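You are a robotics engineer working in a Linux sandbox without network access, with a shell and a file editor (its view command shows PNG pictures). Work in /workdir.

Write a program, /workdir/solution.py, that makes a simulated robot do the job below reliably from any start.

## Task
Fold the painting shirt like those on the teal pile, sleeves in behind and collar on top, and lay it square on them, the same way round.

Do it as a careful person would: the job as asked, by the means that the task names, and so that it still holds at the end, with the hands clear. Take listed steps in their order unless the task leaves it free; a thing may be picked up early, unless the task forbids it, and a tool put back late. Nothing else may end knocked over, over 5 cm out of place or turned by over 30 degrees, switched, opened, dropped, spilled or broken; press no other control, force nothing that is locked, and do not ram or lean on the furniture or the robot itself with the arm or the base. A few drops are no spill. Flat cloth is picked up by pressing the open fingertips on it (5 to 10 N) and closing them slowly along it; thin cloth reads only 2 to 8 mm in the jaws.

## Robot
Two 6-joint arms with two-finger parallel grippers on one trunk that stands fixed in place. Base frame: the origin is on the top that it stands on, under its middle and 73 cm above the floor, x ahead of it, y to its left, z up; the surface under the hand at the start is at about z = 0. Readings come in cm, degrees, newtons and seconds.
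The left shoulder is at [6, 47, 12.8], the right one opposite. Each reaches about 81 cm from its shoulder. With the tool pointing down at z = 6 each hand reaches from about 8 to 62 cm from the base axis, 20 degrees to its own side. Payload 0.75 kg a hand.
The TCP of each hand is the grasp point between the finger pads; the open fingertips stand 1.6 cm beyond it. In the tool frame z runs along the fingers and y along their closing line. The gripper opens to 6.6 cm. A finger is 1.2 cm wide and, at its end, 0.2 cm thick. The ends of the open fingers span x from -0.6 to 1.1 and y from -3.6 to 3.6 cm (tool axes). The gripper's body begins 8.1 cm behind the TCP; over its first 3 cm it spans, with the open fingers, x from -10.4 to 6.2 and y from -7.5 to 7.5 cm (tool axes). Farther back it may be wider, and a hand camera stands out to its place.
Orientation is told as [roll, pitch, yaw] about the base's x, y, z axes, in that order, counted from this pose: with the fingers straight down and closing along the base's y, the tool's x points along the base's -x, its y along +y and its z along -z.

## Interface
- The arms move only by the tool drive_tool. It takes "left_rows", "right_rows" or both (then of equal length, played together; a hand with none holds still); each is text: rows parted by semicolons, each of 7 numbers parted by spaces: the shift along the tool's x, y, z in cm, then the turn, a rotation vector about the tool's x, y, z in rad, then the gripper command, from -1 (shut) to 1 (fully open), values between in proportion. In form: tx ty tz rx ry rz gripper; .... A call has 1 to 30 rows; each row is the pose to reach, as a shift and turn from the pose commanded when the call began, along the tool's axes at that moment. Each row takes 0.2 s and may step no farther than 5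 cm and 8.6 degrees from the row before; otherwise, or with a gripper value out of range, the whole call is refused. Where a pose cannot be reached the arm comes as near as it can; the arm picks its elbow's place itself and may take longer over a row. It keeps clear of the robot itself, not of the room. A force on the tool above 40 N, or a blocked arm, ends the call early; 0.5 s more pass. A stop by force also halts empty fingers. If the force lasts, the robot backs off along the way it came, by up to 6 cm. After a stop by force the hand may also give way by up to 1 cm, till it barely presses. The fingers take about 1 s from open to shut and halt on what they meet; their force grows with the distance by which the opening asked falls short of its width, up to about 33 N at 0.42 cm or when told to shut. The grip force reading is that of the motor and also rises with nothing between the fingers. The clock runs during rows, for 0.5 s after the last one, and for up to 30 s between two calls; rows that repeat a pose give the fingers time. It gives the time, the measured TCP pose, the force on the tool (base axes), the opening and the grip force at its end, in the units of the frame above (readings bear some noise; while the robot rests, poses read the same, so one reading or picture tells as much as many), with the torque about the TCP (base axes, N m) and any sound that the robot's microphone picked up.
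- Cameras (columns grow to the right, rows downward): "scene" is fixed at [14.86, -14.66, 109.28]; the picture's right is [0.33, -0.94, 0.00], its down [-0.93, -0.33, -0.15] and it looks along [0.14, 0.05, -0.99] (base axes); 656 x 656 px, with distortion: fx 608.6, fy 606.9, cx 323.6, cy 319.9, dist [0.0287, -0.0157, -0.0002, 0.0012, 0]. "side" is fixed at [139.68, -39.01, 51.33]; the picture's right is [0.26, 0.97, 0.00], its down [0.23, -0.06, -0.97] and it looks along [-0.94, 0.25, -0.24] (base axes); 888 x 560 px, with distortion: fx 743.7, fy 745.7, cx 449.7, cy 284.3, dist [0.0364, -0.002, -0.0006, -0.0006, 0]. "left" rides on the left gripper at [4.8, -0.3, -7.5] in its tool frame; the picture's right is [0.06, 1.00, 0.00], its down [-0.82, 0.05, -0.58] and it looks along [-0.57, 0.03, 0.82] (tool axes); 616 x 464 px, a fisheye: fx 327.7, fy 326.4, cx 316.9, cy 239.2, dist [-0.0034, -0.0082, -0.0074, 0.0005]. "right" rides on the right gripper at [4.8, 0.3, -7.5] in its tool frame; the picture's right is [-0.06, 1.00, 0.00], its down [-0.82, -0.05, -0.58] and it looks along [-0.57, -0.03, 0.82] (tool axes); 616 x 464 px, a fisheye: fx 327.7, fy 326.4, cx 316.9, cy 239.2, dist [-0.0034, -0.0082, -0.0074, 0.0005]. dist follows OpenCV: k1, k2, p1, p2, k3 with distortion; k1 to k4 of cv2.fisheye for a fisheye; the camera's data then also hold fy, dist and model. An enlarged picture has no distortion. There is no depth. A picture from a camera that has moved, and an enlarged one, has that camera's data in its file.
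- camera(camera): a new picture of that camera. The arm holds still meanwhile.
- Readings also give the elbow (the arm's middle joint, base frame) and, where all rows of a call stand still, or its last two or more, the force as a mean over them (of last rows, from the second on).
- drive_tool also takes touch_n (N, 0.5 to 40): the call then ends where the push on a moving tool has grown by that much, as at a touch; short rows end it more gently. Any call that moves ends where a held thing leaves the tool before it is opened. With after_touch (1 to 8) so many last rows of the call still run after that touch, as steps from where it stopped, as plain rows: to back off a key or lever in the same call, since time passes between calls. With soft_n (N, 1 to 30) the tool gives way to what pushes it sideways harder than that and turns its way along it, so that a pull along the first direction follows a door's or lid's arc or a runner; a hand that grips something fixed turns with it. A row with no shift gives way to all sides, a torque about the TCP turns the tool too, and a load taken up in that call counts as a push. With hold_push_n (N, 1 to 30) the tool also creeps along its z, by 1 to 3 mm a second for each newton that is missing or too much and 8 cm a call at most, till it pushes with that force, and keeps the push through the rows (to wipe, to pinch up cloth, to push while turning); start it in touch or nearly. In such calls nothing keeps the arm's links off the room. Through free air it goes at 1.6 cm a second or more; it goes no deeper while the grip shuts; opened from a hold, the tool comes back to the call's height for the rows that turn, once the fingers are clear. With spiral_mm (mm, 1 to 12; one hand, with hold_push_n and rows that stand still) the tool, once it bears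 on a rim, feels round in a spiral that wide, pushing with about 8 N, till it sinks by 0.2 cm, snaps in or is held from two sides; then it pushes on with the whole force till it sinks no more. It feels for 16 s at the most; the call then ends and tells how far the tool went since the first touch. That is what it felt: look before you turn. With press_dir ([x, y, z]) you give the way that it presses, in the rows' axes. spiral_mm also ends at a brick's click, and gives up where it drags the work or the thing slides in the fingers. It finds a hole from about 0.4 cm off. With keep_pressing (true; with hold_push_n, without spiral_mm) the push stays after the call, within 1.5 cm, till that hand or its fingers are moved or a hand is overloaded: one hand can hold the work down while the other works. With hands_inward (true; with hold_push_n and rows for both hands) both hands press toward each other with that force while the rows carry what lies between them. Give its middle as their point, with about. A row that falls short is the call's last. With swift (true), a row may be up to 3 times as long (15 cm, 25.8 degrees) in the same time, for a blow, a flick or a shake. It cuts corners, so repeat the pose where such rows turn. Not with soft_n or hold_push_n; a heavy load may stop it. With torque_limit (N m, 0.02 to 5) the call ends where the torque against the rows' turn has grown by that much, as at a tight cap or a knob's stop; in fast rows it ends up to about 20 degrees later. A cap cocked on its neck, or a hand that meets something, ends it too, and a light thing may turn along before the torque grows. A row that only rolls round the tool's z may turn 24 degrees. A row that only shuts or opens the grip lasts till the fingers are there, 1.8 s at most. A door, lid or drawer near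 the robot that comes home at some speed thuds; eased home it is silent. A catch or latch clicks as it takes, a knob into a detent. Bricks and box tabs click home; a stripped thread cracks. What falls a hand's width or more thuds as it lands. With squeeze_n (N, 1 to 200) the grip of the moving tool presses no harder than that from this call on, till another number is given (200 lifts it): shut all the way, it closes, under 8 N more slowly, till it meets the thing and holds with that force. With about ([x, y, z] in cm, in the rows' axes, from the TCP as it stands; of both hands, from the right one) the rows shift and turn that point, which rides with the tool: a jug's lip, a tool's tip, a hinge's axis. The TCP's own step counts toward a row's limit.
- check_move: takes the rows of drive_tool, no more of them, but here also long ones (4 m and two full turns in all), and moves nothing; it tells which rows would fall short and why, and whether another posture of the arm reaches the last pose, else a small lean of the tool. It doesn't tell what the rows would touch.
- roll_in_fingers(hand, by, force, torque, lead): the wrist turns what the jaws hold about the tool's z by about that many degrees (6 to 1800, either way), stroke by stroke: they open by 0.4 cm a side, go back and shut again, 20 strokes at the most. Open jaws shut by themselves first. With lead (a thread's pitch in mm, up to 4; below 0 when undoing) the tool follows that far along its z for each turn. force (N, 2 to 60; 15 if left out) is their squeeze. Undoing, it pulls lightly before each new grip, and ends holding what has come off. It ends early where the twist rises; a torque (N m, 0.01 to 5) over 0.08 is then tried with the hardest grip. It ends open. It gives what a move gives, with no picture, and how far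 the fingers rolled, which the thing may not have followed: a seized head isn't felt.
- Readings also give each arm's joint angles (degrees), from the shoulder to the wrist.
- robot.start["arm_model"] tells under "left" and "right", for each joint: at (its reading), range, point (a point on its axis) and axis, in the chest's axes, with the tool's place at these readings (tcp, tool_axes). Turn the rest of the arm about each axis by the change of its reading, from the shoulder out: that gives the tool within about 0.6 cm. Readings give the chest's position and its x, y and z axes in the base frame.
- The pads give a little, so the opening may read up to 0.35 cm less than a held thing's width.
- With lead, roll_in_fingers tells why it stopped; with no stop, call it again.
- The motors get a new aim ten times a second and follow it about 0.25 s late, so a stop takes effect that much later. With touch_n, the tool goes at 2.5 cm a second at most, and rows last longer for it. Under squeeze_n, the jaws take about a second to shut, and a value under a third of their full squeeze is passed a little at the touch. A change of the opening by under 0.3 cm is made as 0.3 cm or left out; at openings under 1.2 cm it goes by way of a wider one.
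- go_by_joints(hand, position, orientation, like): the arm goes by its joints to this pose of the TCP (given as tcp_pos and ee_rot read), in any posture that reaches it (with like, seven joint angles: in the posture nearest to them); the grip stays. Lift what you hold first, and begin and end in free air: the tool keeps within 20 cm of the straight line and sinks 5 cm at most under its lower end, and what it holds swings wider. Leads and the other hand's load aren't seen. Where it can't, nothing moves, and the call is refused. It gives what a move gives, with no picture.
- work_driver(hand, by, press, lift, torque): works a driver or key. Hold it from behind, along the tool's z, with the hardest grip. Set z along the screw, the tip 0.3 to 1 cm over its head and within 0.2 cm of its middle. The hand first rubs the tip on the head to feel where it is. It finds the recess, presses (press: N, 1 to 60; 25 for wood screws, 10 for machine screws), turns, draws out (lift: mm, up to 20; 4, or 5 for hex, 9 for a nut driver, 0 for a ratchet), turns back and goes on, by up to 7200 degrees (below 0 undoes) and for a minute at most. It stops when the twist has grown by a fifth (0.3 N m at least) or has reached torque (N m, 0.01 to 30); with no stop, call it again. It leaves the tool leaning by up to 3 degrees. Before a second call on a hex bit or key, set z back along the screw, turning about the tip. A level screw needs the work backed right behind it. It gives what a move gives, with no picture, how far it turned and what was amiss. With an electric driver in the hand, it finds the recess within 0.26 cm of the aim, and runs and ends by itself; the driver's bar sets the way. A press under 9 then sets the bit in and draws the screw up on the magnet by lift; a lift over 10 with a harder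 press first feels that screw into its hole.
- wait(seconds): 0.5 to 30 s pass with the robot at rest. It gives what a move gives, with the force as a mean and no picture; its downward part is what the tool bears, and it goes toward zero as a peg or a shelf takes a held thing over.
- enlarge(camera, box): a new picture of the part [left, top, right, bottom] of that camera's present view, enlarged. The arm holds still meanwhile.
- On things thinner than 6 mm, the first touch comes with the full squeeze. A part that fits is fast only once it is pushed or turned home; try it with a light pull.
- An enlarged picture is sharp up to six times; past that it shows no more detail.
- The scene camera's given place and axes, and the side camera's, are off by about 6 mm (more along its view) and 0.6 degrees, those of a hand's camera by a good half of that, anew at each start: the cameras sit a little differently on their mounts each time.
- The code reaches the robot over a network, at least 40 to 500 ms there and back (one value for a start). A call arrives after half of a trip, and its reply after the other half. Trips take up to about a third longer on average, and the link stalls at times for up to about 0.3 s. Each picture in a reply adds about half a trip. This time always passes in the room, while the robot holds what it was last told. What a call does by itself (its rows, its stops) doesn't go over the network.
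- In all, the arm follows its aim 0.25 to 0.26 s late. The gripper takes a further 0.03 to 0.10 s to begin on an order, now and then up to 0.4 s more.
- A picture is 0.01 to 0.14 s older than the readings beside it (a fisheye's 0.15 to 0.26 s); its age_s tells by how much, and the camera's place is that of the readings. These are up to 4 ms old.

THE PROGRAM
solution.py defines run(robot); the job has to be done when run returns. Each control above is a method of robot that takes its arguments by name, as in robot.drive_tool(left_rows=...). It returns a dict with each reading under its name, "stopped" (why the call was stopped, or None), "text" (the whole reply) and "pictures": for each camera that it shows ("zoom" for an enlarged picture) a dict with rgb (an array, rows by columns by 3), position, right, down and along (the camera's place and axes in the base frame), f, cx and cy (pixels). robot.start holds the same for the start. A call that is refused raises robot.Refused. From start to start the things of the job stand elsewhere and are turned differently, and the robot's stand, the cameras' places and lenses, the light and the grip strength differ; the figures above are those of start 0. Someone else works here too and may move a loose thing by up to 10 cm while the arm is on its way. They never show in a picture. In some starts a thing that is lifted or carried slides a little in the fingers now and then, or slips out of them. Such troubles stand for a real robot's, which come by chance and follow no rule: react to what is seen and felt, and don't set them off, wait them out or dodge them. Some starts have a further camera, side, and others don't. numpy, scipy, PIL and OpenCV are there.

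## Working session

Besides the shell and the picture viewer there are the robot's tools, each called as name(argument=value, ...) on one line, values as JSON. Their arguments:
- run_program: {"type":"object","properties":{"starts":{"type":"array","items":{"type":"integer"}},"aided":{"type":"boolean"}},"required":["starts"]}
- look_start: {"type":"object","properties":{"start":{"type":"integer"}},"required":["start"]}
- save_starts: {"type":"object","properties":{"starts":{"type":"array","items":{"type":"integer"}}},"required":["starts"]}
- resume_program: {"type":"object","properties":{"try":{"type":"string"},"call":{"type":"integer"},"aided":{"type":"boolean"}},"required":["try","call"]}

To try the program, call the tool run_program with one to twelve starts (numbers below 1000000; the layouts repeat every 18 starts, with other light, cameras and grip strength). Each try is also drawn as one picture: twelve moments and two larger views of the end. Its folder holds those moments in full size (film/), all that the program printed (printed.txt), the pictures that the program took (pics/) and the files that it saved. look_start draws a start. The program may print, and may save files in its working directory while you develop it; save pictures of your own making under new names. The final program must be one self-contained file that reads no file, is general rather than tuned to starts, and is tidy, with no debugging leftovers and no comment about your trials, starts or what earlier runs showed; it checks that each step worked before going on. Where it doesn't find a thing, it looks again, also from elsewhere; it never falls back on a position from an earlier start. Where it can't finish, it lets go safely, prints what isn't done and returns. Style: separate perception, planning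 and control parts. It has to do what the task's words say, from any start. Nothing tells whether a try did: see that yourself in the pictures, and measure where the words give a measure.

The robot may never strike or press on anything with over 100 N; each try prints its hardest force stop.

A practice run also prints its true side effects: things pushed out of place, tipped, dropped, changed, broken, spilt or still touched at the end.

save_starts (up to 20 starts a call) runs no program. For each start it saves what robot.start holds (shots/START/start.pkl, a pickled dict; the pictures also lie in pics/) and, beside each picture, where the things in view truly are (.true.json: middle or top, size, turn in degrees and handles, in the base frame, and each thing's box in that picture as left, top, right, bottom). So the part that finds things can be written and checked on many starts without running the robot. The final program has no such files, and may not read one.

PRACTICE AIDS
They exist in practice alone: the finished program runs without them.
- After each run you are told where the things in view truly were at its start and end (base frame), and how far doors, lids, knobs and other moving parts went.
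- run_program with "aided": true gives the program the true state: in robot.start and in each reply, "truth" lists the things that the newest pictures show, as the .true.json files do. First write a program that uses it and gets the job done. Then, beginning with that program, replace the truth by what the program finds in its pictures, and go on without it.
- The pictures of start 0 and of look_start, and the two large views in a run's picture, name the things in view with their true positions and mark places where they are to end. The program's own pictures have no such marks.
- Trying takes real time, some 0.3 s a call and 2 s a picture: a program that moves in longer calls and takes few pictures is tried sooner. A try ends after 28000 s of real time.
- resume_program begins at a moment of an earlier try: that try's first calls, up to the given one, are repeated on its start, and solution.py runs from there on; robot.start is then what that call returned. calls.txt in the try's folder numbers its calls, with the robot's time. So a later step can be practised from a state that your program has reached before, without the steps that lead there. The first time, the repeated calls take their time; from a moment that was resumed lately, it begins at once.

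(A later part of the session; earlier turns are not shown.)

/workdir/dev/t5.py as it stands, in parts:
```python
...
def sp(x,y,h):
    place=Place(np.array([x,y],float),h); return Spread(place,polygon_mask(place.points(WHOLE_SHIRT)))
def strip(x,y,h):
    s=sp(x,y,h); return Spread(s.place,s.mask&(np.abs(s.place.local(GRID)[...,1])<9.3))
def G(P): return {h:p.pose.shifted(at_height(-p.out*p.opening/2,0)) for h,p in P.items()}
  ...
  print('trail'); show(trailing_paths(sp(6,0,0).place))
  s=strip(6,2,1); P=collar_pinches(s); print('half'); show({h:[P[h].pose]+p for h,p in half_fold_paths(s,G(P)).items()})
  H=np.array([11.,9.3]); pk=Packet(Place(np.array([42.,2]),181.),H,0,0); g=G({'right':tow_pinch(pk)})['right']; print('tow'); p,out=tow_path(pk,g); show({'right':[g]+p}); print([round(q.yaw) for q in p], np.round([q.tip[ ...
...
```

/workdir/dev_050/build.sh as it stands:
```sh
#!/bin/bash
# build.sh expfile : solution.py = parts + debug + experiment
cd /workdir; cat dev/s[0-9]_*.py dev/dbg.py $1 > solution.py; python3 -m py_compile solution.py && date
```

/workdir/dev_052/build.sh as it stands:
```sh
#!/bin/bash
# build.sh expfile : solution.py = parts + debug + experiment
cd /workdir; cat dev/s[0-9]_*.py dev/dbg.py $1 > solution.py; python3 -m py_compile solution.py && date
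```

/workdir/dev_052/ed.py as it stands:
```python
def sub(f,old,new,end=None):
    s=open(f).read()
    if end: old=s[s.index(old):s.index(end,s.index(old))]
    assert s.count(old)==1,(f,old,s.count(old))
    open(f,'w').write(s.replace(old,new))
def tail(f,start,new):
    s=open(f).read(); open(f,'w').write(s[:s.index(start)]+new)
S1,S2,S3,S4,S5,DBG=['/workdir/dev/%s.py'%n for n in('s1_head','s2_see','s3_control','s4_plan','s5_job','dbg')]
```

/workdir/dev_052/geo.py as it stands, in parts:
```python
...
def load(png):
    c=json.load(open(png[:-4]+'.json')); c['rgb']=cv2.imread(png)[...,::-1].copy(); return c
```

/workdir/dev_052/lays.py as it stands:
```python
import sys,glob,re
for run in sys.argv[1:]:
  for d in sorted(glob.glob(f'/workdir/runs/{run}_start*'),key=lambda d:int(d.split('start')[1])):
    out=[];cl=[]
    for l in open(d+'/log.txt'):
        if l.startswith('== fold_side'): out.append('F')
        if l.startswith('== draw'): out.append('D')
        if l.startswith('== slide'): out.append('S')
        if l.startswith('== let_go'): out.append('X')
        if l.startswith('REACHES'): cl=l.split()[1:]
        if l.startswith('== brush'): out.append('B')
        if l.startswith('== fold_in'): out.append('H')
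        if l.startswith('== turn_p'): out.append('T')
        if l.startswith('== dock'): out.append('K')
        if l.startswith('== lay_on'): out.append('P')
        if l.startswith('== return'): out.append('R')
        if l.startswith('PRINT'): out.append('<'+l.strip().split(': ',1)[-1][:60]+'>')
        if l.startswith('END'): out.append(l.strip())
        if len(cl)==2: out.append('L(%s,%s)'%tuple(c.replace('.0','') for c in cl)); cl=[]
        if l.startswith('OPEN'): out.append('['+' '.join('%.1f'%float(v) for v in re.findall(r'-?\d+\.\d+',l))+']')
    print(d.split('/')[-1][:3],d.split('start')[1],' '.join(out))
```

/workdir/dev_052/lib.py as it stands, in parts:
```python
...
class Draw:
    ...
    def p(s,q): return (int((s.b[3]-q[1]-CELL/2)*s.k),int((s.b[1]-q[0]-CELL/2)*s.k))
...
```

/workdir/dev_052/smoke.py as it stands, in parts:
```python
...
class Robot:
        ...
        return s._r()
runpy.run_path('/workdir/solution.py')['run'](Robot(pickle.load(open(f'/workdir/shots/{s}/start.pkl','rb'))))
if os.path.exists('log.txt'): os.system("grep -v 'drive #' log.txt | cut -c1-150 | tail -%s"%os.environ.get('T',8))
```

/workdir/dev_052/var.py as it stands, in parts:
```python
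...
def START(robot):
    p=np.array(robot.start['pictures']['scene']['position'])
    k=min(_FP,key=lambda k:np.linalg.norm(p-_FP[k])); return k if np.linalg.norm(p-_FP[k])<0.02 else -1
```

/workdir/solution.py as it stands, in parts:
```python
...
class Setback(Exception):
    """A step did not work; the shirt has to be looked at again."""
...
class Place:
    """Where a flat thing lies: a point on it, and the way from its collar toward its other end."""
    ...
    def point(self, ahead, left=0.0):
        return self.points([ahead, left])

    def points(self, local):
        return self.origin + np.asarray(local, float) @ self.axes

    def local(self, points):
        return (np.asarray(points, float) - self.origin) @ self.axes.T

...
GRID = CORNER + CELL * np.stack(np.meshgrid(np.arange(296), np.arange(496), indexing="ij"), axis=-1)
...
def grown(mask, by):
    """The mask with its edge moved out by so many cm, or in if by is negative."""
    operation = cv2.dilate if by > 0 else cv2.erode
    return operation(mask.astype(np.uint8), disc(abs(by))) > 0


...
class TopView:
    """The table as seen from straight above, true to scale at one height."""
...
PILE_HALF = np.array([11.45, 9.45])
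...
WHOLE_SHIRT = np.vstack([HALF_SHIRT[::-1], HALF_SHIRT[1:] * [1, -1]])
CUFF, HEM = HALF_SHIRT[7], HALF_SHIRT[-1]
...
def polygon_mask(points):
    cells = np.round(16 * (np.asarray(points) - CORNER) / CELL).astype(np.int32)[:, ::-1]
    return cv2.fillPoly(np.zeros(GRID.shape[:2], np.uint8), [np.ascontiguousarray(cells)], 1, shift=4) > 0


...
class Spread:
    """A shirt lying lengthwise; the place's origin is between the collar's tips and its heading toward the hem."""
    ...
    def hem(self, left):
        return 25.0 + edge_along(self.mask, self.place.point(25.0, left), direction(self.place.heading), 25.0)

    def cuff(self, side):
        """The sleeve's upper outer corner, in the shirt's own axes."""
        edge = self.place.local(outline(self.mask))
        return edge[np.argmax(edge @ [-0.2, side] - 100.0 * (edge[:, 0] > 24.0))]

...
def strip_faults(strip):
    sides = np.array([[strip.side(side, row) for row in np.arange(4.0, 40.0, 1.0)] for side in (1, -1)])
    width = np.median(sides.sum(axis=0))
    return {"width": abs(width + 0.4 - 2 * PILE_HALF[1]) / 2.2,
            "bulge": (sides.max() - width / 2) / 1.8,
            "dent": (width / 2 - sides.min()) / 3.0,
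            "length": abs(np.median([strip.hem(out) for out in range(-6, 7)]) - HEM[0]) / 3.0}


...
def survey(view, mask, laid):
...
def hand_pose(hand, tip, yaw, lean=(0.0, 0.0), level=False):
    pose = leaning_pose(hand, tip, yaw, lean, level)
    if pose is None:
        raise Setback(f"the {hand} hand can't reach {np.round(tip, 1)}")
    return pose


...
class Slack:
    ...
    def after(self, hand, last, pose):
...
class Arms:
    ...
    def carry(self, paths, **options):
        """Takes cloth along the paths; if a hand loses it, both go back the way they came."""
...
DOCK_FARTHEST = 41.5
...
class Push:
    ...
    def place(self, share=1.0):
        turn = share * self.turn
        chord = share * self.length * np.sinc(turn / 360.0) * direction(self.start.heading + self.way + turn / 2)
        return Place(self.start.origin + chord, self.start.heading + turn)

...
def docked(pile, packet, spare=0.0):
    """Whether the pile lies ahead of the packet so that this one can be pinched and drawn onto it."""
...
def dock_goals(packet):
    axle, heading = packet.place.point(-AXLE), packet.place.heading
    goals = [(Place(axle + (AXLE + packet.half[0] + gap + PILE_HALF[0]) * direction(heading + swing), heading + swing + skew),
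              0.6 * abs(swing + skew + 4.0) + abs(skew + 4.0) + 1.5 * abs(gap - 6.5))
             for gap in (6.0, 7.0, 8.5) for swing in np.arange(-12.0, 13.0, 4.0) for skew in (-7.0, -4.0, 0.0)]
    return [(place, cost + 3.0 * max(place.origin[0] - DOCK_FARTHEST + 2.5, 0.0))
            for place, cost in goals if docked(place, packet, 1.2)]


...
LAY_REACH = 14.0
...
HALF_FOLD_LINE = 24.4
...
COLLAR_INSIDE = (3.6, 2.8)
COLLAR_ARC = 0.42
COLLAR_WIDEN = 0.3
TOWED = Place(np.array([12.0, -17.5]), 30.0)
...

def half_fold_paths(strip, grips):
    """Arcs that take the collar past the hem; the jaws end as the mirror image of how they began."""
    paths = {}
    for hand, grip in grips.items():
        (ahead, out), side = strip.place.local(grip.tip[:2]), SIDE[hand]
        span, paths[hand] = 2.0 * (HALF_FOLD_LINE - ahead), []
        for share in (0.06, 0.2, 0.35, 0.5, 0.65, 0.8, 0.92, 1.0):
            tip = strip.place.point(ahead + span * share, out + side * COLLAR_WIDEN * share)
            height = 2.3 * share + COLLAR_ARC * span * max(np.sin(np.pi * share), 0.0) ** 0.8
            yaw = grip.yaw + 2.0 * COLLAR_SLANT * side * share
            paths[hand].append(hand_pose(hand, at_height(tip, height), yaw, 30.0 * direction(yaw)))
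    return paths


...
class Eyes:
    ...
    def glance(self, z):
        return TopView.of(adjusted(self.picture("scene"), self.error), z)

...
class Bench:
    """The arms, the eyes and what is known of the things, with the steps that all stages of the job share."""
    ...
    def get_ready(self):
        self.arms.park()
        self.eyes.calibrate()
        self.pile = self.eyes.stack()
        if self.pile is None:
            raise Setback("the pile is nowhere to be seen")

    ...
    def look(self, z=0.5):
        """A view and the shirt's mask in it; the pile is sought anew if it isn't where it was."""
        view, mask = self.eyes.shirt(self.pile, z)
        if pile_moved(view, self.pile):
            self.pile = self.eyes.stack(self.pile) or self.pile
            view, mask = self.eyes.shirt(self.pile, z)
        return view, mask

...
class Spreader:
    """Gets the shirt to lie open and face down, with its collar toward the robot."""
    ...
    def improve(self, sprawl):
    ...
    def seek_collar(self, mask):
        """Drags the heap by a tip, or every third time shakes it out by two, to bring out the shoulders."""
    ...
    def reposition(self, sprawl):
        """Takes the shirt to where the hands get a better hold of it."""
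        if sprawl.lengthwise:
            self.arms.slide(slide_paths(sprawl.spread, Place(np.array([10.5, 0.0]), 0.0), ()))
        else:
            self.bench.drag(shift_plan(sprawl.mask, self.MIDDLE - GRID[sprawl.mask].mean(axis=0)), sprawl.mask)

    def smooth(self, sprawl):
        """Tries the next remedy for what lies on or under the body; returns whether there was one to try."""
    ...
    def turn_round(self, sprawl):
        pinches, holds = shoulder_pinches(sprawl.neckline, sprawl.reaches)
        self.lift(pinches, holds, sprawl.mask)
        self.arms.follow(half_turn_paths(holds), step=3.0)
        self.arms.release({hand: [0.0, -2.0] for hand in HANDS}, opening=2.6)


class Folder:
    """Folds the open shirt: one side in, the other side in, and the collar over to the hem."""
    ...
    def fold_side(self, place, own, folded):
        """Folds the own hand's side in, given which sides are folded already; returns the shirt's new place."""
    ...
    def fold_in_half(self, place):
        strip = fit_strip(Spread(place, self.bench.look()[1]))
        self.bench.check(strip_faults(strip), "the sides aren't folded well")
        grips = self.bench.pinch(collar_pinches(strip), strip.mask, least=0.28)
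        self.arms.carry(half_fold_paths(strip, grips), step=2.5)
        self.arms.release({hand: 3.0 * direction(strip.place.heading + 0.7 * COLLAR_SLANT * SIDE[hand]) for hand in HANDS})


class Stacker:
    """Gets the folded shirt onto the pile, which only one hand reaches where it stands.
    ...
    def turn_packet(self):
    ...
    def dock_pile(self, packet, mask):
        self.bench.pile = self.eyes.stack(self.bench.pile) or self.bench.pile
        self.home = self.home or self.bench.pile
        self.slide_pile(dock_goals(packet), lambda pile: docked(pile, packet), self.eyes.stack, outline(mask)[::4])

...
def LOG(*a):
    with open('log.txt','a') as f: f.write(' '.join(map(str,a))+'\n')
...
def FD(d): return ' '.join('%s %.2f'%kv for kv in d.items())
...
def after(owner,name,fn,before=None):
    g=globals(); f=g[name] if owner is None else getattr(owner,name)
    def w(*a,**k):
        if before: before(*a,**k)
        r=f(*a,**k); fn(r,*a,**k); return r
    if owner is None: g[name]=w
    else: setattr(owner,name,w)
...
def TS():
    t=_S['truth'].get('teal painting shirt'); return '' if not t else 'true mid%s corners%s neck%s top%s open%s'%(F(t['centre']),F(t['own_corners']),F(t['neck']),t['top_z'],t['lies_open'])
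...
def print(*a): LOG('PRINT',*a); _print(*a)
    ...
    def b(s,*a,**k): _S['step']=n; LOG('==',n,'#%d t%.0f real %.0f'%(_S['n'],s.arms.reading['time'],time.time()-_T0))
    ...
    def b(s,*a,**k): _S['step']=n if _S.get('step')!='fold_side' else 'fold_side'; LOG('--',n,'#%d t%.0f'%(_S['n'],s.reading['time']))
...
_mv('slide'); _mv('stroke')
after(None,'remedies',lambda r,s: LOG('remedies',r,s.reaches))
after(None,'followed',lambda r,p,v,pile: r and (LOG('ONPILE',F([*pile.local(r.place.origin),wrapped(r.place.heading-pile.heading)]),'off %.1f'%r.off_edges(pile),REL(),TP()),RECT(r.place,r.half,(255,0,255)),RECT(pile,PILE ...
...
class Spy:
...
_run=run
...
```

View /workdir/dev/m1.png

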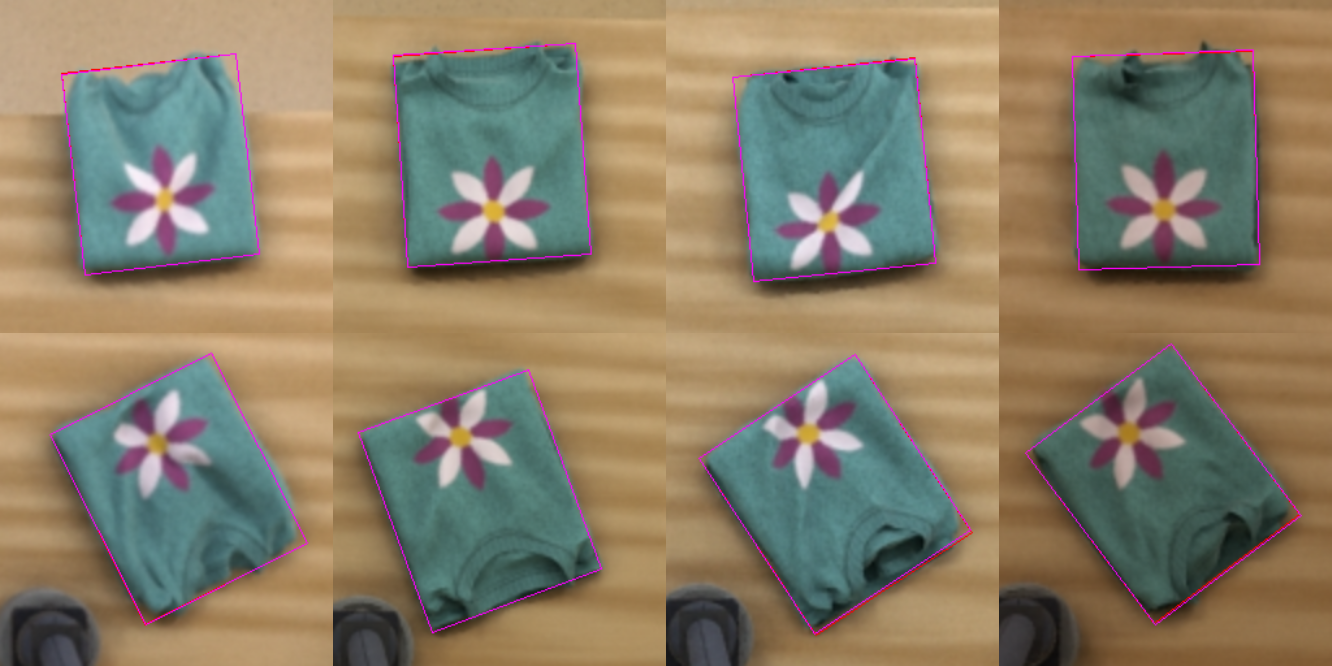

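```bash
cd /workdir/dev; python3 - <<'EOF'
from ed import *
sub(S4,'''def half_fold_paths(strip, grips):
    """Arcs that take the collar past the hem; the jaws end as the mirror image of how they began."""''','''def raising_paths(grips):
    """Lifts the collar, which draws the hem back from the table's edge."""
    return {hand: [hand_pose(hand, grip.tip + [0.0, 0.0, share * COLLAR_RAISE], grip.yaw, grip.lean) for share in (0.3, 1.0)]
            for hand, grip in grips.items()}


def half_fold_paths(strip, grips, drawn_back):
    """Arcs that take the collar past the hem; the jaws end as the mirror image of how they began."""''')
sub(S4,'''        for share in (0.06, 0.2, 0.35, 0.5, 0.65, 0.8, 0.92, 1.0):
            tip = strip.place.point(ahead + span * share,''','''        for share in (0.2, 0.35, 0.5, 0.65, 0.8, 0.92, 1.0):
            tip = strip.place.point(ahead - drawn_back + span * share,''')
sub(S4,'COLLAR_ARC = 0.42\n','COLLAR_RAISE = 11.0\nCOLLAR_ARC = 0.42\n')
sub(S5,'''        self.arms.carry(half_fold_paths(strip, grips), step=2.5)
''','''        self.arms.carry(raising_paths(grips), step=2.5)
        raised = Spread(strip.place, self.bench.eyes.glance(0.5).cloth & grown(strip.mask, 2.0))
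        drawn_back = np.clip(max(strip.length(), HEM[0] - 0.6) - raised.length(), 0.0, 0.7 * COLLAR_RAISE)
        self.arms.carry(half_fold_paths(strip, grips, drawn_back), step=2.5)
''')
sub(S2,'''    def cuff(self, side):''','''    def length(self):
        return np.median([self.hem(left) for left in range(-6, 7)])

    def cuff(self, side):''')
sub(S2,'abs(np.median([strip.hem(out) for out in range(-6, 7)]) - HEM[0]) / 3.0','abs(strip.length() - HEM[0]) / 3.0')
sub(S4,'for place, cost in goals if docked(place, packet, 1.2)]','for place, cost in goals if docked(place, packet, 1.2) and place.origin[0] < DOCK_FARTHEST]')
sub(DBG,"after(None,'remedies'","after(None,'half_fold_paths',lambda r,s,g,d: LOG('DRAWN %.1f len %.1f'%(d,s.length()),TS()))\nafter(None,'remedies'")
sub('lays.py',"        if l.startswith('== draw'): out.append('D')\n        if l.startswith('== slide'): out.append('S')","        if l.startswith('== seek'): out.append('D')\n        if l.startswith('== repos'): out.append('M')\n        if l.startswith('== turn_r'): out.append('U')\n        if l.startswith('-- slide'): out.append('S')")
sub('lays.py',"'== brush'","'-- stroke'")
sub('lays.py',"if l.startswith('REACHES'): cl=l.split()[1:]","if l.startswith('REACHES'): cl=l.split()[1:]\n        if l.startswith('FINAL'): out.append('OK')")
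sub('t5.py','half_fold_paths(s,G(P))','half_fold_paths(s,G(P),5)')
EOF
cat > exp.py <<'EOF'
def experiment(robot):
    s=START(robot); g=globals()
    g['LAY_REACH']=[12.5,14.,15.5][s%3]
    g['COLLAR_RAISE']=[11.,3.][s%2]
    g['HALF_FOLD_LINE']=[24.4,25.2][(s//2)%2]
    def check(self,faults,what):
        n=max(faults,key=faults.get); LOG('CHECK',what,FD(faults))
        if faults[n]>(1.0 if 'side' in what else 1.7): raise Setback(f"{what} ({n})")
    Bench.check=check
    LOG('VARIANT',s,LAY_REACH,COLLAR_RAISE,HALF_FOLD_LINE); _run(robot)
EOF
cd /workdir; dev/build.sh dev/exp.py && N=150 T=14 python3 dev/smoke.py; python3 -m pyflakes solution.py 2>/dev/null | head
cat > dev/t8.py <<'EOF'
"""runs the later stages against the mock robot with made-up views"""
import sys,os; sys.argv=['x','4']; os.environ['N']='4000'
src=open('/workdir/dev/smoke.py').read(); exec(src[:src.index("runpy.run_path")])
g={}; exec(open('/workdir/solution.py').read(),g); globals().update({k:v for k,v in g.items() if k not in('R','D','s')})
robot=Spy(Robot(pickle.load(open('/workdir/shots/4/start.pkl','rb')))); b=Bench(robot); b.get_ready()
def view(mask,flowers=()):
    pet=np.zeros(mask.shape)
    for f in flowers:
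        L=f.local(GRID); r=np.hypot(L[...,0],L[...,1]); pet+=(r<4.8)*np.cos(4*np.arctan2(L[...,1],L[...,0]))
    return TopView(mask,np.ones_like(mask),pet,np.zeros(mask.shape))
def show(*seq):
    it=iter(seq); st={}
    def nxt(*a):
        st['v']=next(it,st.get('v')); return st['v'],st['v'].cloth
    b.look=nxt; b.eyes.shirt=nxt; b.eyes.glance=lambda z: st['v']
def P(x,y,h): return Place(np.array([x,y],float),h)
def whole(p,folded=()):
    m=polygon_mask(p.points(WHOLE_SHIRT))
    for s in folded: m&=s*p.local(GRID)[...,1]<9.3
    return view(m)
def packet(p): return view(polygon_mask(p.points(PILE_HALF*[[1,1],[1,-1],[-1,-1],[-1,1]])),[Place(p.point(6.1),p.heading)])
def T(name,f):
    try: print(name,f())
    except Setback as e: print(name,'SETBACK',e)
show(whole(P(6,0,0))); sp=Spreader(b); T('spread',sp.run); sv=survey(*b.look(),True)
T('repos',lambda:sp.reposition(sv)); T('turn',lambda:sp.turn_round(sv)); T('lay',lambda:sp.improve(sv))
sv.reaches[1]=8; sv.faults['collar']=2
for i in range(4): T('smooth',lambda:sp.smooth(sv))
for i in range(3): T('seek',lambda:sp.seek_collar(sv.mask))
sv.spread=None; T('repos',lambda:sp.reposition(sv))
f=Folder(b); show(whole(P(6,0,0)),whole(P(5.8,-9,0))); T('side',lambda:f.fold_side(P(6,0,0),'left',()))
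show(whole(P(5.8,-3,0),(1,)),whole(P(5.8,9,0),(1,))); T('side',lambda:f.fold_side(P(6,0,0),'right',(1,)))
show(whole(P(5.8,1,2),(1,-1))); T('half',lambda:f.fold_in_half(P(5.8,1,2)))
k=Stacker(b); pk=P(14.5,-13,28); show(packet(P(38,2,180)),packet(pk)); r=k.turn_packet(); print('towed')
b.eyes.stack=lambda near=None: near; T('dock',lambda:k.dock_pile(*r)); print(b.pile)
show(packet(pk),packet(b.pile)); T('climb',k.lay_on_pile); k.whole_stack=lambda near: near; T('undo',k.undo); print(b.pile,k.home)
EOF
python3 dev/t8.py 2>&1 | tail -40
```

```text
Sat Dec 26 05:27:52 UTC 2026
Traceback (most recent call last):
  File "/workdir/solution.py", line 2114, in run
    try: experiment(robot) if 'experiment' in globals() else _run(robot)
         ~~~~~~~~~~^^^^^^^
  File "/workdir/solution.py", line 2119, in experiment
    s=START(robot); g=globals()
      ^^^^^
NameError: name 'START' is not defined

PRINT EXC NameError("name 'START' is not defined")
END #0 real 0
EXC NameError("name 'START' is not defined")
spread Place(origin=array([5.93205337, 0.01247734]), heading=np.float64(-0.014017618239421381))
repos None
turn None
lay None
smooth True
smooth True
smooth True
smooth False
seek None
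seek None
seek None
repos None
side Place(origin=array([ 5.67540482, -8.91333686]), heading=np.float64(-0.13922534686196286))
side Place(origin=array([5.8, 0. ]), heading=4.0)
half None
towed
dock None
Place(origin=array([38.88289188,  2.74562904]), heading=np.float64(28.02965027086919))
climb None
undo SETBACK there is no way to slide the pile
Place(origin=array([38.88289188,  2.74562904]), heading=np.float64(28.02965027086919)) Place(origin=array([32.1706184, 36.9199842]), heading=np.float64(-1.082262765713125))
```

```bash
cd /workdir; cat >> dev/dbg.py <<'EOF'
_FP={0: [14.86, -14.66, 109.28], 1: [-0.96, -0.22, 110.61], 2: [11.9, 16.52, 116.32], 3: [-7.65, 8.43, 136.4], 4: [-2.18, 5.75, 107.18], 5: [-3.74, 10.3, 106.59], 6: [16.48, 12.44, 114.14], 7: [8.49, 17.46, 88.36], 8: [-5.85, 14.39, 105.68], 9: [-8.29, -11.41, 103.61], 10: [-0.38, 0.68, 113.34], 11: [6.02, 8.12, 89.16], 12: [-3.02, 6.51, 105.41], 13: [-4.51, 3.42, 109.61], 14: [-7.17, 11.01, 144.82], 15: [6.53, 20.49, 88.11], 16: [-4.22, 19.62, 105.92], 17: [14.99, -0.91, 113.63]}
def START(robot):
    p=np.array(robot.start['pictures']['scene']['position'])
    k=min(_FP,key=lambda k:np.linalg.norm(p-_FP[k])); return k if np.linalg.norm(p-_FP[k])<0.02 else -1
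EOF
dev/build.sh dev/exp.py && N=150 T=14 python3 dev/smoke.py
```

```text
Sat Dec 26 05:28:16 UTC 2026
    self.reading = control(**arguments)
                   ~~~~~~~^^^^^^^^^^^^^
  File "/workdir/solution.py", line 2107, in g
    r=f(**kw); _S['n']+=1
  File "/workdir/dev/smoke.py", line 24, in drive_tool
    return s._r()
           ~~~~^^
  File "/workdir/dev/smoke.py", line 12, in _r
    if s.n>int(os.environ.get('N',45)): raise KeyboardInterrupt
                                        ^^^^^^^^^^^^^^^^^^^^^^^
KeyboardInterrupt

PRINT EXC KeyboardInterrupt()
END #181 real 3
EXC KeyboardInterrupt()
```

run_program(starts=[0,1,2,3,4,5,6,7,8,9,10,11], aided=true)

```text
start 0: the program ran to its end; ended at 596 s after 301 calls; force stops 0; side effects: none; picture: runs/055_start0/film.png
truly, at the start (base frame, cm): teal painting shirt middle [31.2, 23.9, 3.2], its own corners (two of the hem, then the upper outer ends) [[23.6, 21.7, 0.1], [30.5, 24.1, 0.1], [38.2, 15.3, 0.1], [24.2, 30.2, 0.1]], the middle of its top edge [39.9, 23.5, 0.5], 20% lying open; folded teal shirt middle [34.0, 47.7, 3.1], turned 104.0 degrees; folded teal shirt middle [33.0, 46.5, 1.0], turned 101.0 degrees
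truly, at the end (base frame, cm): teal painting shirt middle [29.5, 52.0, 5.3], its own corners (two of the hem, then the upper outer ends) [[20.9, 48.3, 5.4], [21.3, 58.7, 3.8], [24.4, 56.4, 5.1], [31.6, 52.4, 6.2]], the middle of its top edge [19.6, 50.0, 3.3], 27% lying open; folded teal shirt middle [33.5, 50.6, 3.1], turned 97.0 degrees; folded teal shirt middle [33.4, 48.1, 1.0], turned 109.0 degrees

start 1: the program ran to its end; ended at 506 s after 297 calls; force stops 1, the hardest at 48 N; side effects: smock pile was pushed out of place; smock is still touched; picture: runs/055_start1/film.png
truly, at the start (base frame, cm): teal painting shirt middle [30.0, 26.1, 3.2], its own corners (two of the hem, then the upper outer ends) [[22.1, 25.6, 0.1], [29.3, 26.5, 0.1], [35.0, 16.3, 0.1], [24.4, 33.8, 0.1]], the middle of its top edge [38.4, 23.9, 0.5], 20% lying open; folded teal shirt middle [30.8, 48.1, 3.1], turned 82.0 degrees; folded teal shirt middle [29.8, 48.5, 1.0], turned 79.0 degrees
truly, at the end (base frame, cm): teal painting shirt middle [23.4, -26.8, 1.3], its own corners (two of the hem, then the upper outer ends) [[31.7, -12.1, 0.5], [25.4, -6.3, 0.2], [27.0, -19.4, 0.1], [24.4, -33.8, 0.7]], the middle of its top edge [14.4, -37.2, 0.8], 38% lying open; folded teal shirt middle [31.7, 16.1, 1.0], turned 101.0 degrees; folded teal shirt middle [34.3, 17.4, 3.1], turned 100.0 degrees
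Once more: the cloth has slipped out of the right hand
Drawing anew: the right hand can't reach [48.5  5.3  3.3]
Drawing anew: the right hand can't reach [48.5  5.3  3.3]
Drawing anew: the right hand can't reach [48.5  5.3  3.3]
This attempt has failed: the shirt doesn't lie square on the pile
EXC KeyboardInterrupt()

start 2: the program ran to its end; ended at 586 s after 326 calls; force stops 0; side effects: smock is still touched; picture: runs/055_start2/film.png
truly, at the start (base frame, cm): teal painting shirt middle [16.0, 6.2, 3.2], its own corners (two of the hem, then the upper outer ends) [[8.3, 4.5, 0.1], [15.3, 6.4, 0.1], [22.5, -2.8, 0.1], [9.4, 12.9, 0.1]], the middle of its top edge [24.7, 5.3, 0.5], 20% lying open; folded teal shirt middle [31.0, 43.1, 3.1], turned 78.0 degrees; folded teal shirt middle [30.0, 43.3, 1.0], turned 75.0 degrees
truly, at the end (base frame, cm): teal painting shirt middle [25.7, -0.7, 0.6], its own corners (two of the hem, then the upper outer ends) [[49.2, -10.6, -0.3], [44.9, 16.2, 1.4], [15.8, 10.5, 0.1], [23.2, -6.0, 0.4]], the middle of its top edge [7.0, -4.4, 0.2], 75% lying open; folded teal shirt middle [30.5, 41.5, 1.0], turned 82.0 degrees; folded teal shirt middle [30.8, 41.3, 3.1], turned 81.0 degrees
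Drawing anew: the right hand can't reach [52.1  4.5  2.7]
Drawing anew: the right hand can't reach [52.1  4.5  2.7]
Drawing anew: the right hand can't reach [52.1  4.5  2.7]
This attempt has failed: the shirt doesn't lie square on the pile
EXC KeyboardInterrupt()

start 3: the program ran to its end; ended at 574 s after 316 calls; force stops 0; side effects: smock pile was pushed out of place; smock is still touched; picture: runs/055_start3/film.png
truly, at the start (base frame, cm): teal painting shirt middle [25.5, 18.0, 3.2], its own corners (two of the hem, then the upper outer ends) [[17.6, 19.1, 0.1], [24.9, 18.4, 0.1], [28.4, 7.3, 0.1], [21.6, 26.6, 0.1]], the middle of its top edge [33.2, 14.1, 0.5], 21% lying open; folded teal shirt middle [39.3, 34.9, 3.1], turned 84.0 degrees; folded teal shirt middle [38.3, 35.2, 1.0], turned 81.0 degrees
truly, at the end (base frame, cm): teal painting shirt middle [24.2, -24.4, 1.2], its own corners (two of the hem, then the upper outer ends) [[36.0, -11.6, 0.2], [25.2, -3.3, 0.2], [28.9, -16.2, 0.1], [23.3, -33.2, 0.3]], the middle of its top edge [14.1, -34.2, 0.2], 42% lying open
Spreading anew: stopped in row 4 (left hand): the arm was blocked (arm near the robot's body); the commanded pose is now the measured one
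Spreading anew: stopped in row 4 (left hand): the arm was blocked (arm near the robot's body); the commanded pose is now the measured one
Drawing anew: the right hand can't reach [51.2  7.6  1.6]
Drawing anew: the right hand can't reach [51.2  7.6  1.6]
Drawing anew: the right hand can't reach [51.2  7.6  1.6]
This attempt has failed: the shirt doesn't lie square on the pile
EXC KeyboardInterrupt()

start 4: the program ran to its end; ended at 599 s after 384 calls; force stops 1, the hardest at 40 N; side effects: smock pile was pushed out of place; smock is still touched; picture: runs/055_start4/film.png
truly, at the start (base frame, cm): teal painting shirt middle [21.5, 17.4, 3.2], its own corners (two of the hem, then the upper outer ends) [[13.6, 17.7, 0.1], [20.9, 17.8, 0.1], [25.4, 7.1, 0.1], [16.8, 25.6, 0.1]], the middle of its top edge [29.6, 14.3, 0.5], 20% lying open; folded teal shirt middle [31.0, 38.4, 3.1], turned 88.0 degrees; folded teal shirt middle [30.0, 38.3, 1.0], turned 85.0 degrees
truly, at the end (base frame, cm): teal painting shirt middle [27.7, -4.0, 1.0], its own corners (two of the hem, then the upper outer ends) [[39.5, 12.7, 1.1], [16.8, 15.8, 1.8], [42.3, -6.7, 0.4], [35.9, -13.2, 1.4]], the middle of its top edge [19.8, -16.8, 2.4], 44% lying open; folded teal shirt middle [31.5, 29.0, 1.0], turned 85.0 degrees; folded teal shirt middle [32.0, 38.6, 2.9], turned 85.0 degrees
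Spreading anew: stopped in row 25 (right hand): the held thing left the tool; the commanded pose is now the measured one
Drawing anew: the right hand can't reach [50.3  5.5  3.6]
Drawing anew: the right hand can't reach [50.3  5.5  3.6]
Drawing anew: the right hand can't reach [50.3  5.5  3.6]
This attempt has failed: the shirt doesn't lie square on the pile
Pushing anew: stopped in row 24 (left hand): the force on the tool passed its limit at 40 N (the readings are from after the stop); the commanded pose is now the measured one
EXC KeyboardInterrupt()

start 5: the program ran to its end; ended at 526 s after 276 calls; force stops 0; side effects: smock is still touched; picture: runs/055_start5/film.png
truly, at the start (base frame, cm): teal painting shirt middle [32.0, 9.0, 3.2], its own corners (two of the hem, then the upper outer ends) [[24.1, 8.9, 0.1], [31.4, 9.4, 0.1], [36.6, -1.0, 0.1], [26.8, 16.9, 0.1]], the middle of its top edge [40.3, 6.4, 0.5], 20% lying open; folded teal shirt middle [28.5, 34.7, 3.1], turned 80.0 degrees; folded teal shirt middle [27.5, 35.0, 1.0], turned 77.0 degrees
truly, at the end (base frame, cm): teal painting shirt middle [24.9, -7.6, 0.8], its own corners (two of the hem, then the upper outer ends) [[5.9, 0.6, 0.2], [28.4, 10.9, 0.6], [47.7, -16.1, 0.5], [23.8, -3.8, 1.4]], the middle of its top edge [32.5, -21.0, 1.8], 62% lying open; folded teal shirt middle [27.5, 35.0, 1.0], turned 77.0 degrees; folded teal shirt middle [28.5, 34.7, 3.1], turned 80.0 degrees
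This attempt has failed: the folded shirt isn't neat (ridges)
Spreading anew: it found no way there; nothing moved
Spreading anew: it found no way there; nothing moved
Spreading anew: the way is out of reach
Spreading anew: the way is out of reach
EXC KeyboardInterrupt()

start 6: the program ran to its end; ended at 608 s after 331 calls; force stops 0; side effects: none; picture: runs/055_start6/film.png
truly, at the start (base frame, cm): teal painting shirt middle [27.3, 27.1, 3.2], its own corners (two of the hem, then the upper outer ends) [[19.9, 29.9, 0.1], [26.9, 27.7, 0.1], [27.9, 16.1, 0.1], [25.4, 36.4, 0.1]], the middle of its top edge [34.1, 21.7, 0.5], 20% lying open; folded teal shirt middle [41.0, 52.1, 3.1], turned 99.0 degrees; folded teal shirt middle [39.9, 51.0, 1.0], turned 96.0 degrees
truly, at the end (base frame, cm): teal painting shirt middle [39.2, 52.3, 5.4], its own corners (two of the hem, then the upper outer ends) [[34.3, 46.0, 5.2], [31.1, 57.9, 5.6], [39.2, 51.9, 5.4], [33.5, 53.5, 5.0]], the middle of its top edge [28.8, 51.1, 2.8], 28% lying open; folded teal shirt middle [41.0, 51.0, 3.1], turned 94.0 degrees; folded teal shirt middle [38.7, 49.9, 1.0], turned 95.0 degrees

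start 7: the program ran to its end; ended at 605 s after 351 calls; force stops 1, the hardest at 40 N; side effects: smock pile was pushed out of place; smock is still touched; picture: runs/055_start7/film.png
truly, at the start (base frame, cm): teal painting shirt middle [34.7, 10.2, 3.2], its own corners (two of the hem, then the upper outer ends) [[27.2, 13.0, 0.1], [34.2, 10.8, 0.1], [35.2, -0.8, 0.1], [32.8, 19.5, 0.1]], the middle of its top edge [41.4, 4.7, 0.5], 20% lying open; folded teal shirt middle [32.5, 35.8, 3.1], turned 82.0 degrees; folded teal shirt middle [31.5, 36.2, 1.0], turned 79.0 degrees
truly, at the end (base frame, cm): teal painting shirt middle [24.8, -24.8, 1.2], its own corners (two of the hem, then the upper outer ends) [[36.8, -11.0, 0.6], [30.6, -4.7, 0.2], [27.2, -22.0, 0.1], [20.7, -34.2, 0.3]], the middle of its top edge [13.5, -35.5, 0.2], 43% lying open
Pushing anew: stopped in row 19 (left hand): the force on the tool passed its limit at 40 N (the readings are from after the stop); the commanded pose is now the measured one
Drawing anew: the right hand can't reach [53.6  6.2  2.4]
Drawing anew: the right hand can't reach [53.6  6.2  2.4]
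Drawing anew: the right hand can't reach [53.6  6.2  2.4]
This attempt has failed: the shirt doesn't lie square on the pile
EXC KeyboardInterrupt()

start 8: the program ran to its end; ended at 528 s after 290 calls; force stops 0; side effects: smock is still touched; picture: runs/055_start8/film.png
truly, at the start (base frame, cm): teal painting shirt middle [22.6, 19.9, 3.2], its own corners (two of the hem, then the upper outer ends) [[14.7, 19.4, 0.1], [21.9, 20.3, 0.1], [27.7, 10.2, 0.1], [17.0, 27.5, 0.1]], the middle of its top edge [31.0, 17.8, 0.5], 20% lying open; folded teal shirt middle [38.3, 40.7, 3.1], turned 94.0 degrees; folded teal shirt middle [37.1, 40.1, 1.0], turned 91.0 degrees
truly, at the end (base frame, cm): teal painting shirt middle [16.7, -11.5, 1.4], its own corners (two of the hem, then the upper outer ends) [[10.9, -18.8, 0.7], [8.1, -12.9, 0.8], [18.0, -10.9, 1.3], [19.2, -16.7, 0.8]], the middle of its top edge [6.9, -16.7, 0.2], 26% lying open; folded teal shirt middle [38.3, 40.7, 3.1], turned 94.0 degrees; folded teal shirt middle [37.1, 40.1, 1.0], turned 91.0 degrees
EXC KeyboardInterrupt()

start 9: the program ran to its end; ended at 438 s after 231 calls; force stops 0; side effects: none; picture: runs/055_start9/film.png
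truly, at the start (base frame, cm): teal painting shirt middle [27.6, 25.2, 3.2], its own corners (two of the hem, then the upper outer ends) [[19.8, 23.6, 0.1], [26.8, 25.4, 0.1], [33.9, 16.1, 0.1], [21.0, 32.0, 0.1]], the middle of its top edge [36.2, 24.1, 0.5], 20% lying open; folded teal shirt middle [38.9, 50.9, 3.1], turned 66.0 degrees; folded teal shirt middle [38.0, 50.5, 1.0], turned 63.0 degrees
truly, at the end (base frame, cm): teal painting shirt middle [39.4, 51.2, 5.3], its own corners (two of the hem, then the upper outer ends) [[29.8, 48.7, 5.0], [36.1, 60.2, 5.2], [35.2, 54.2, 4.8], [37.3, 54.1, 6.7]], the middle of its top edge [29.1, 56.1, 2.9], 30% lying open; folded teal shirt middle [39.5, 50.0, 3.1], turned 59.0 degrees; folded teal shirt middle [38.9, 49.2, 1.0], turned 61.0 degrees

start 10: the program ran to its end; ended at 490 s after 241 calls; force stops 0; side effects: none; picture: runs/055_start10/film.png
truly, at the start (base frame, cm): teal painting shirt middle [19.6, 10.9, 3.2], its own corners (two of the hem, then the upper outer ends) [[12.2, 13.8, 0.1], [19.1, 11.5, 0.1], [19.9, -0.1, 0.1], [17.8, 20.2, 0.1]], the middle of its top edge [26.2, 5.4, 0.5], 21% lying open; folded teal shirt middle [32.5, 46.0, 3.1], turned 92.0 degrees; folded teal shirt middle [31.5, 45.6, 1.0], turned 89.0 degrees
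truly, at the end (base frame, cm): teal painting shirt middle [25.6, -7.7, 0.5], its own corners (two of the hem, then the upper outer ends) [[47.3, 7.3, 0.5], [47.8, -23.4, 0.4], [19.6, -25.7, 0.1], [13.3, 14.8, 0.1]], the middle of its top edge [9.0, -9.6, 0.2], 90% lying open
This attempt has failed: the sides aren't folded well (length)
EXC KeyboardInterrupt()

start 11: the program ran to its end; ended at 659 s after 344 calls; force stops 0; side effects: smock pile was pushed out of place; picture: runs/055_start11/film.png
truly, at the start (base frame, cm): teal painting shirt middle [23.2, 17.7, 3.2], its own corners (two of the hem, then the upper outer ends) [[15.4, 19.3, 0.1], [22.7, 18.2, 0.1], [25.5, 6.9, 0.1], [19.8, 26.6, 0.1]], the middle of its top edge [30.8, 13.4, 0.5], 20% lying open; folded teal shirt middle [32.1, 39.4, 3.1], turned 110.0 degrees; folded teal shirt middle [31.2, 38.5, 1.0], turned 107.0 degrees
truly, at the end (base frame, cm): teal painting shirt middle [45.3, 4.2, 5.3], its own corners (two of the hem, then the upper outer ends) [[39.1, -2.0, 4.8], [36.1, 4.7, 5.0], [43.7, 2.4, 5.5], [43.7, 4.4, 5.5]], the middle of its top edge [35.0, -1.2, 4.3], 29% lying open; folded teal shirt middle [44.8, 3.5, 3.1], turned 115.0 degrees; folded teal shirt middle [42.8, 4.2, 1.0], turned 123.0 degrees
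Spreading anew: the jaws took too little cloth
Drawing anew: the right hand can't reach [55.8  2.4  1.7]
Drawing anew: the right hand can't reach [55.8  2.4  1.7]
Drawing anew: the right hand can't reach [55.8  2.4  1.7]
This attempt has failed: the shirt doesn't lie square on the pile
EXC KeyboardInterrupt()
```

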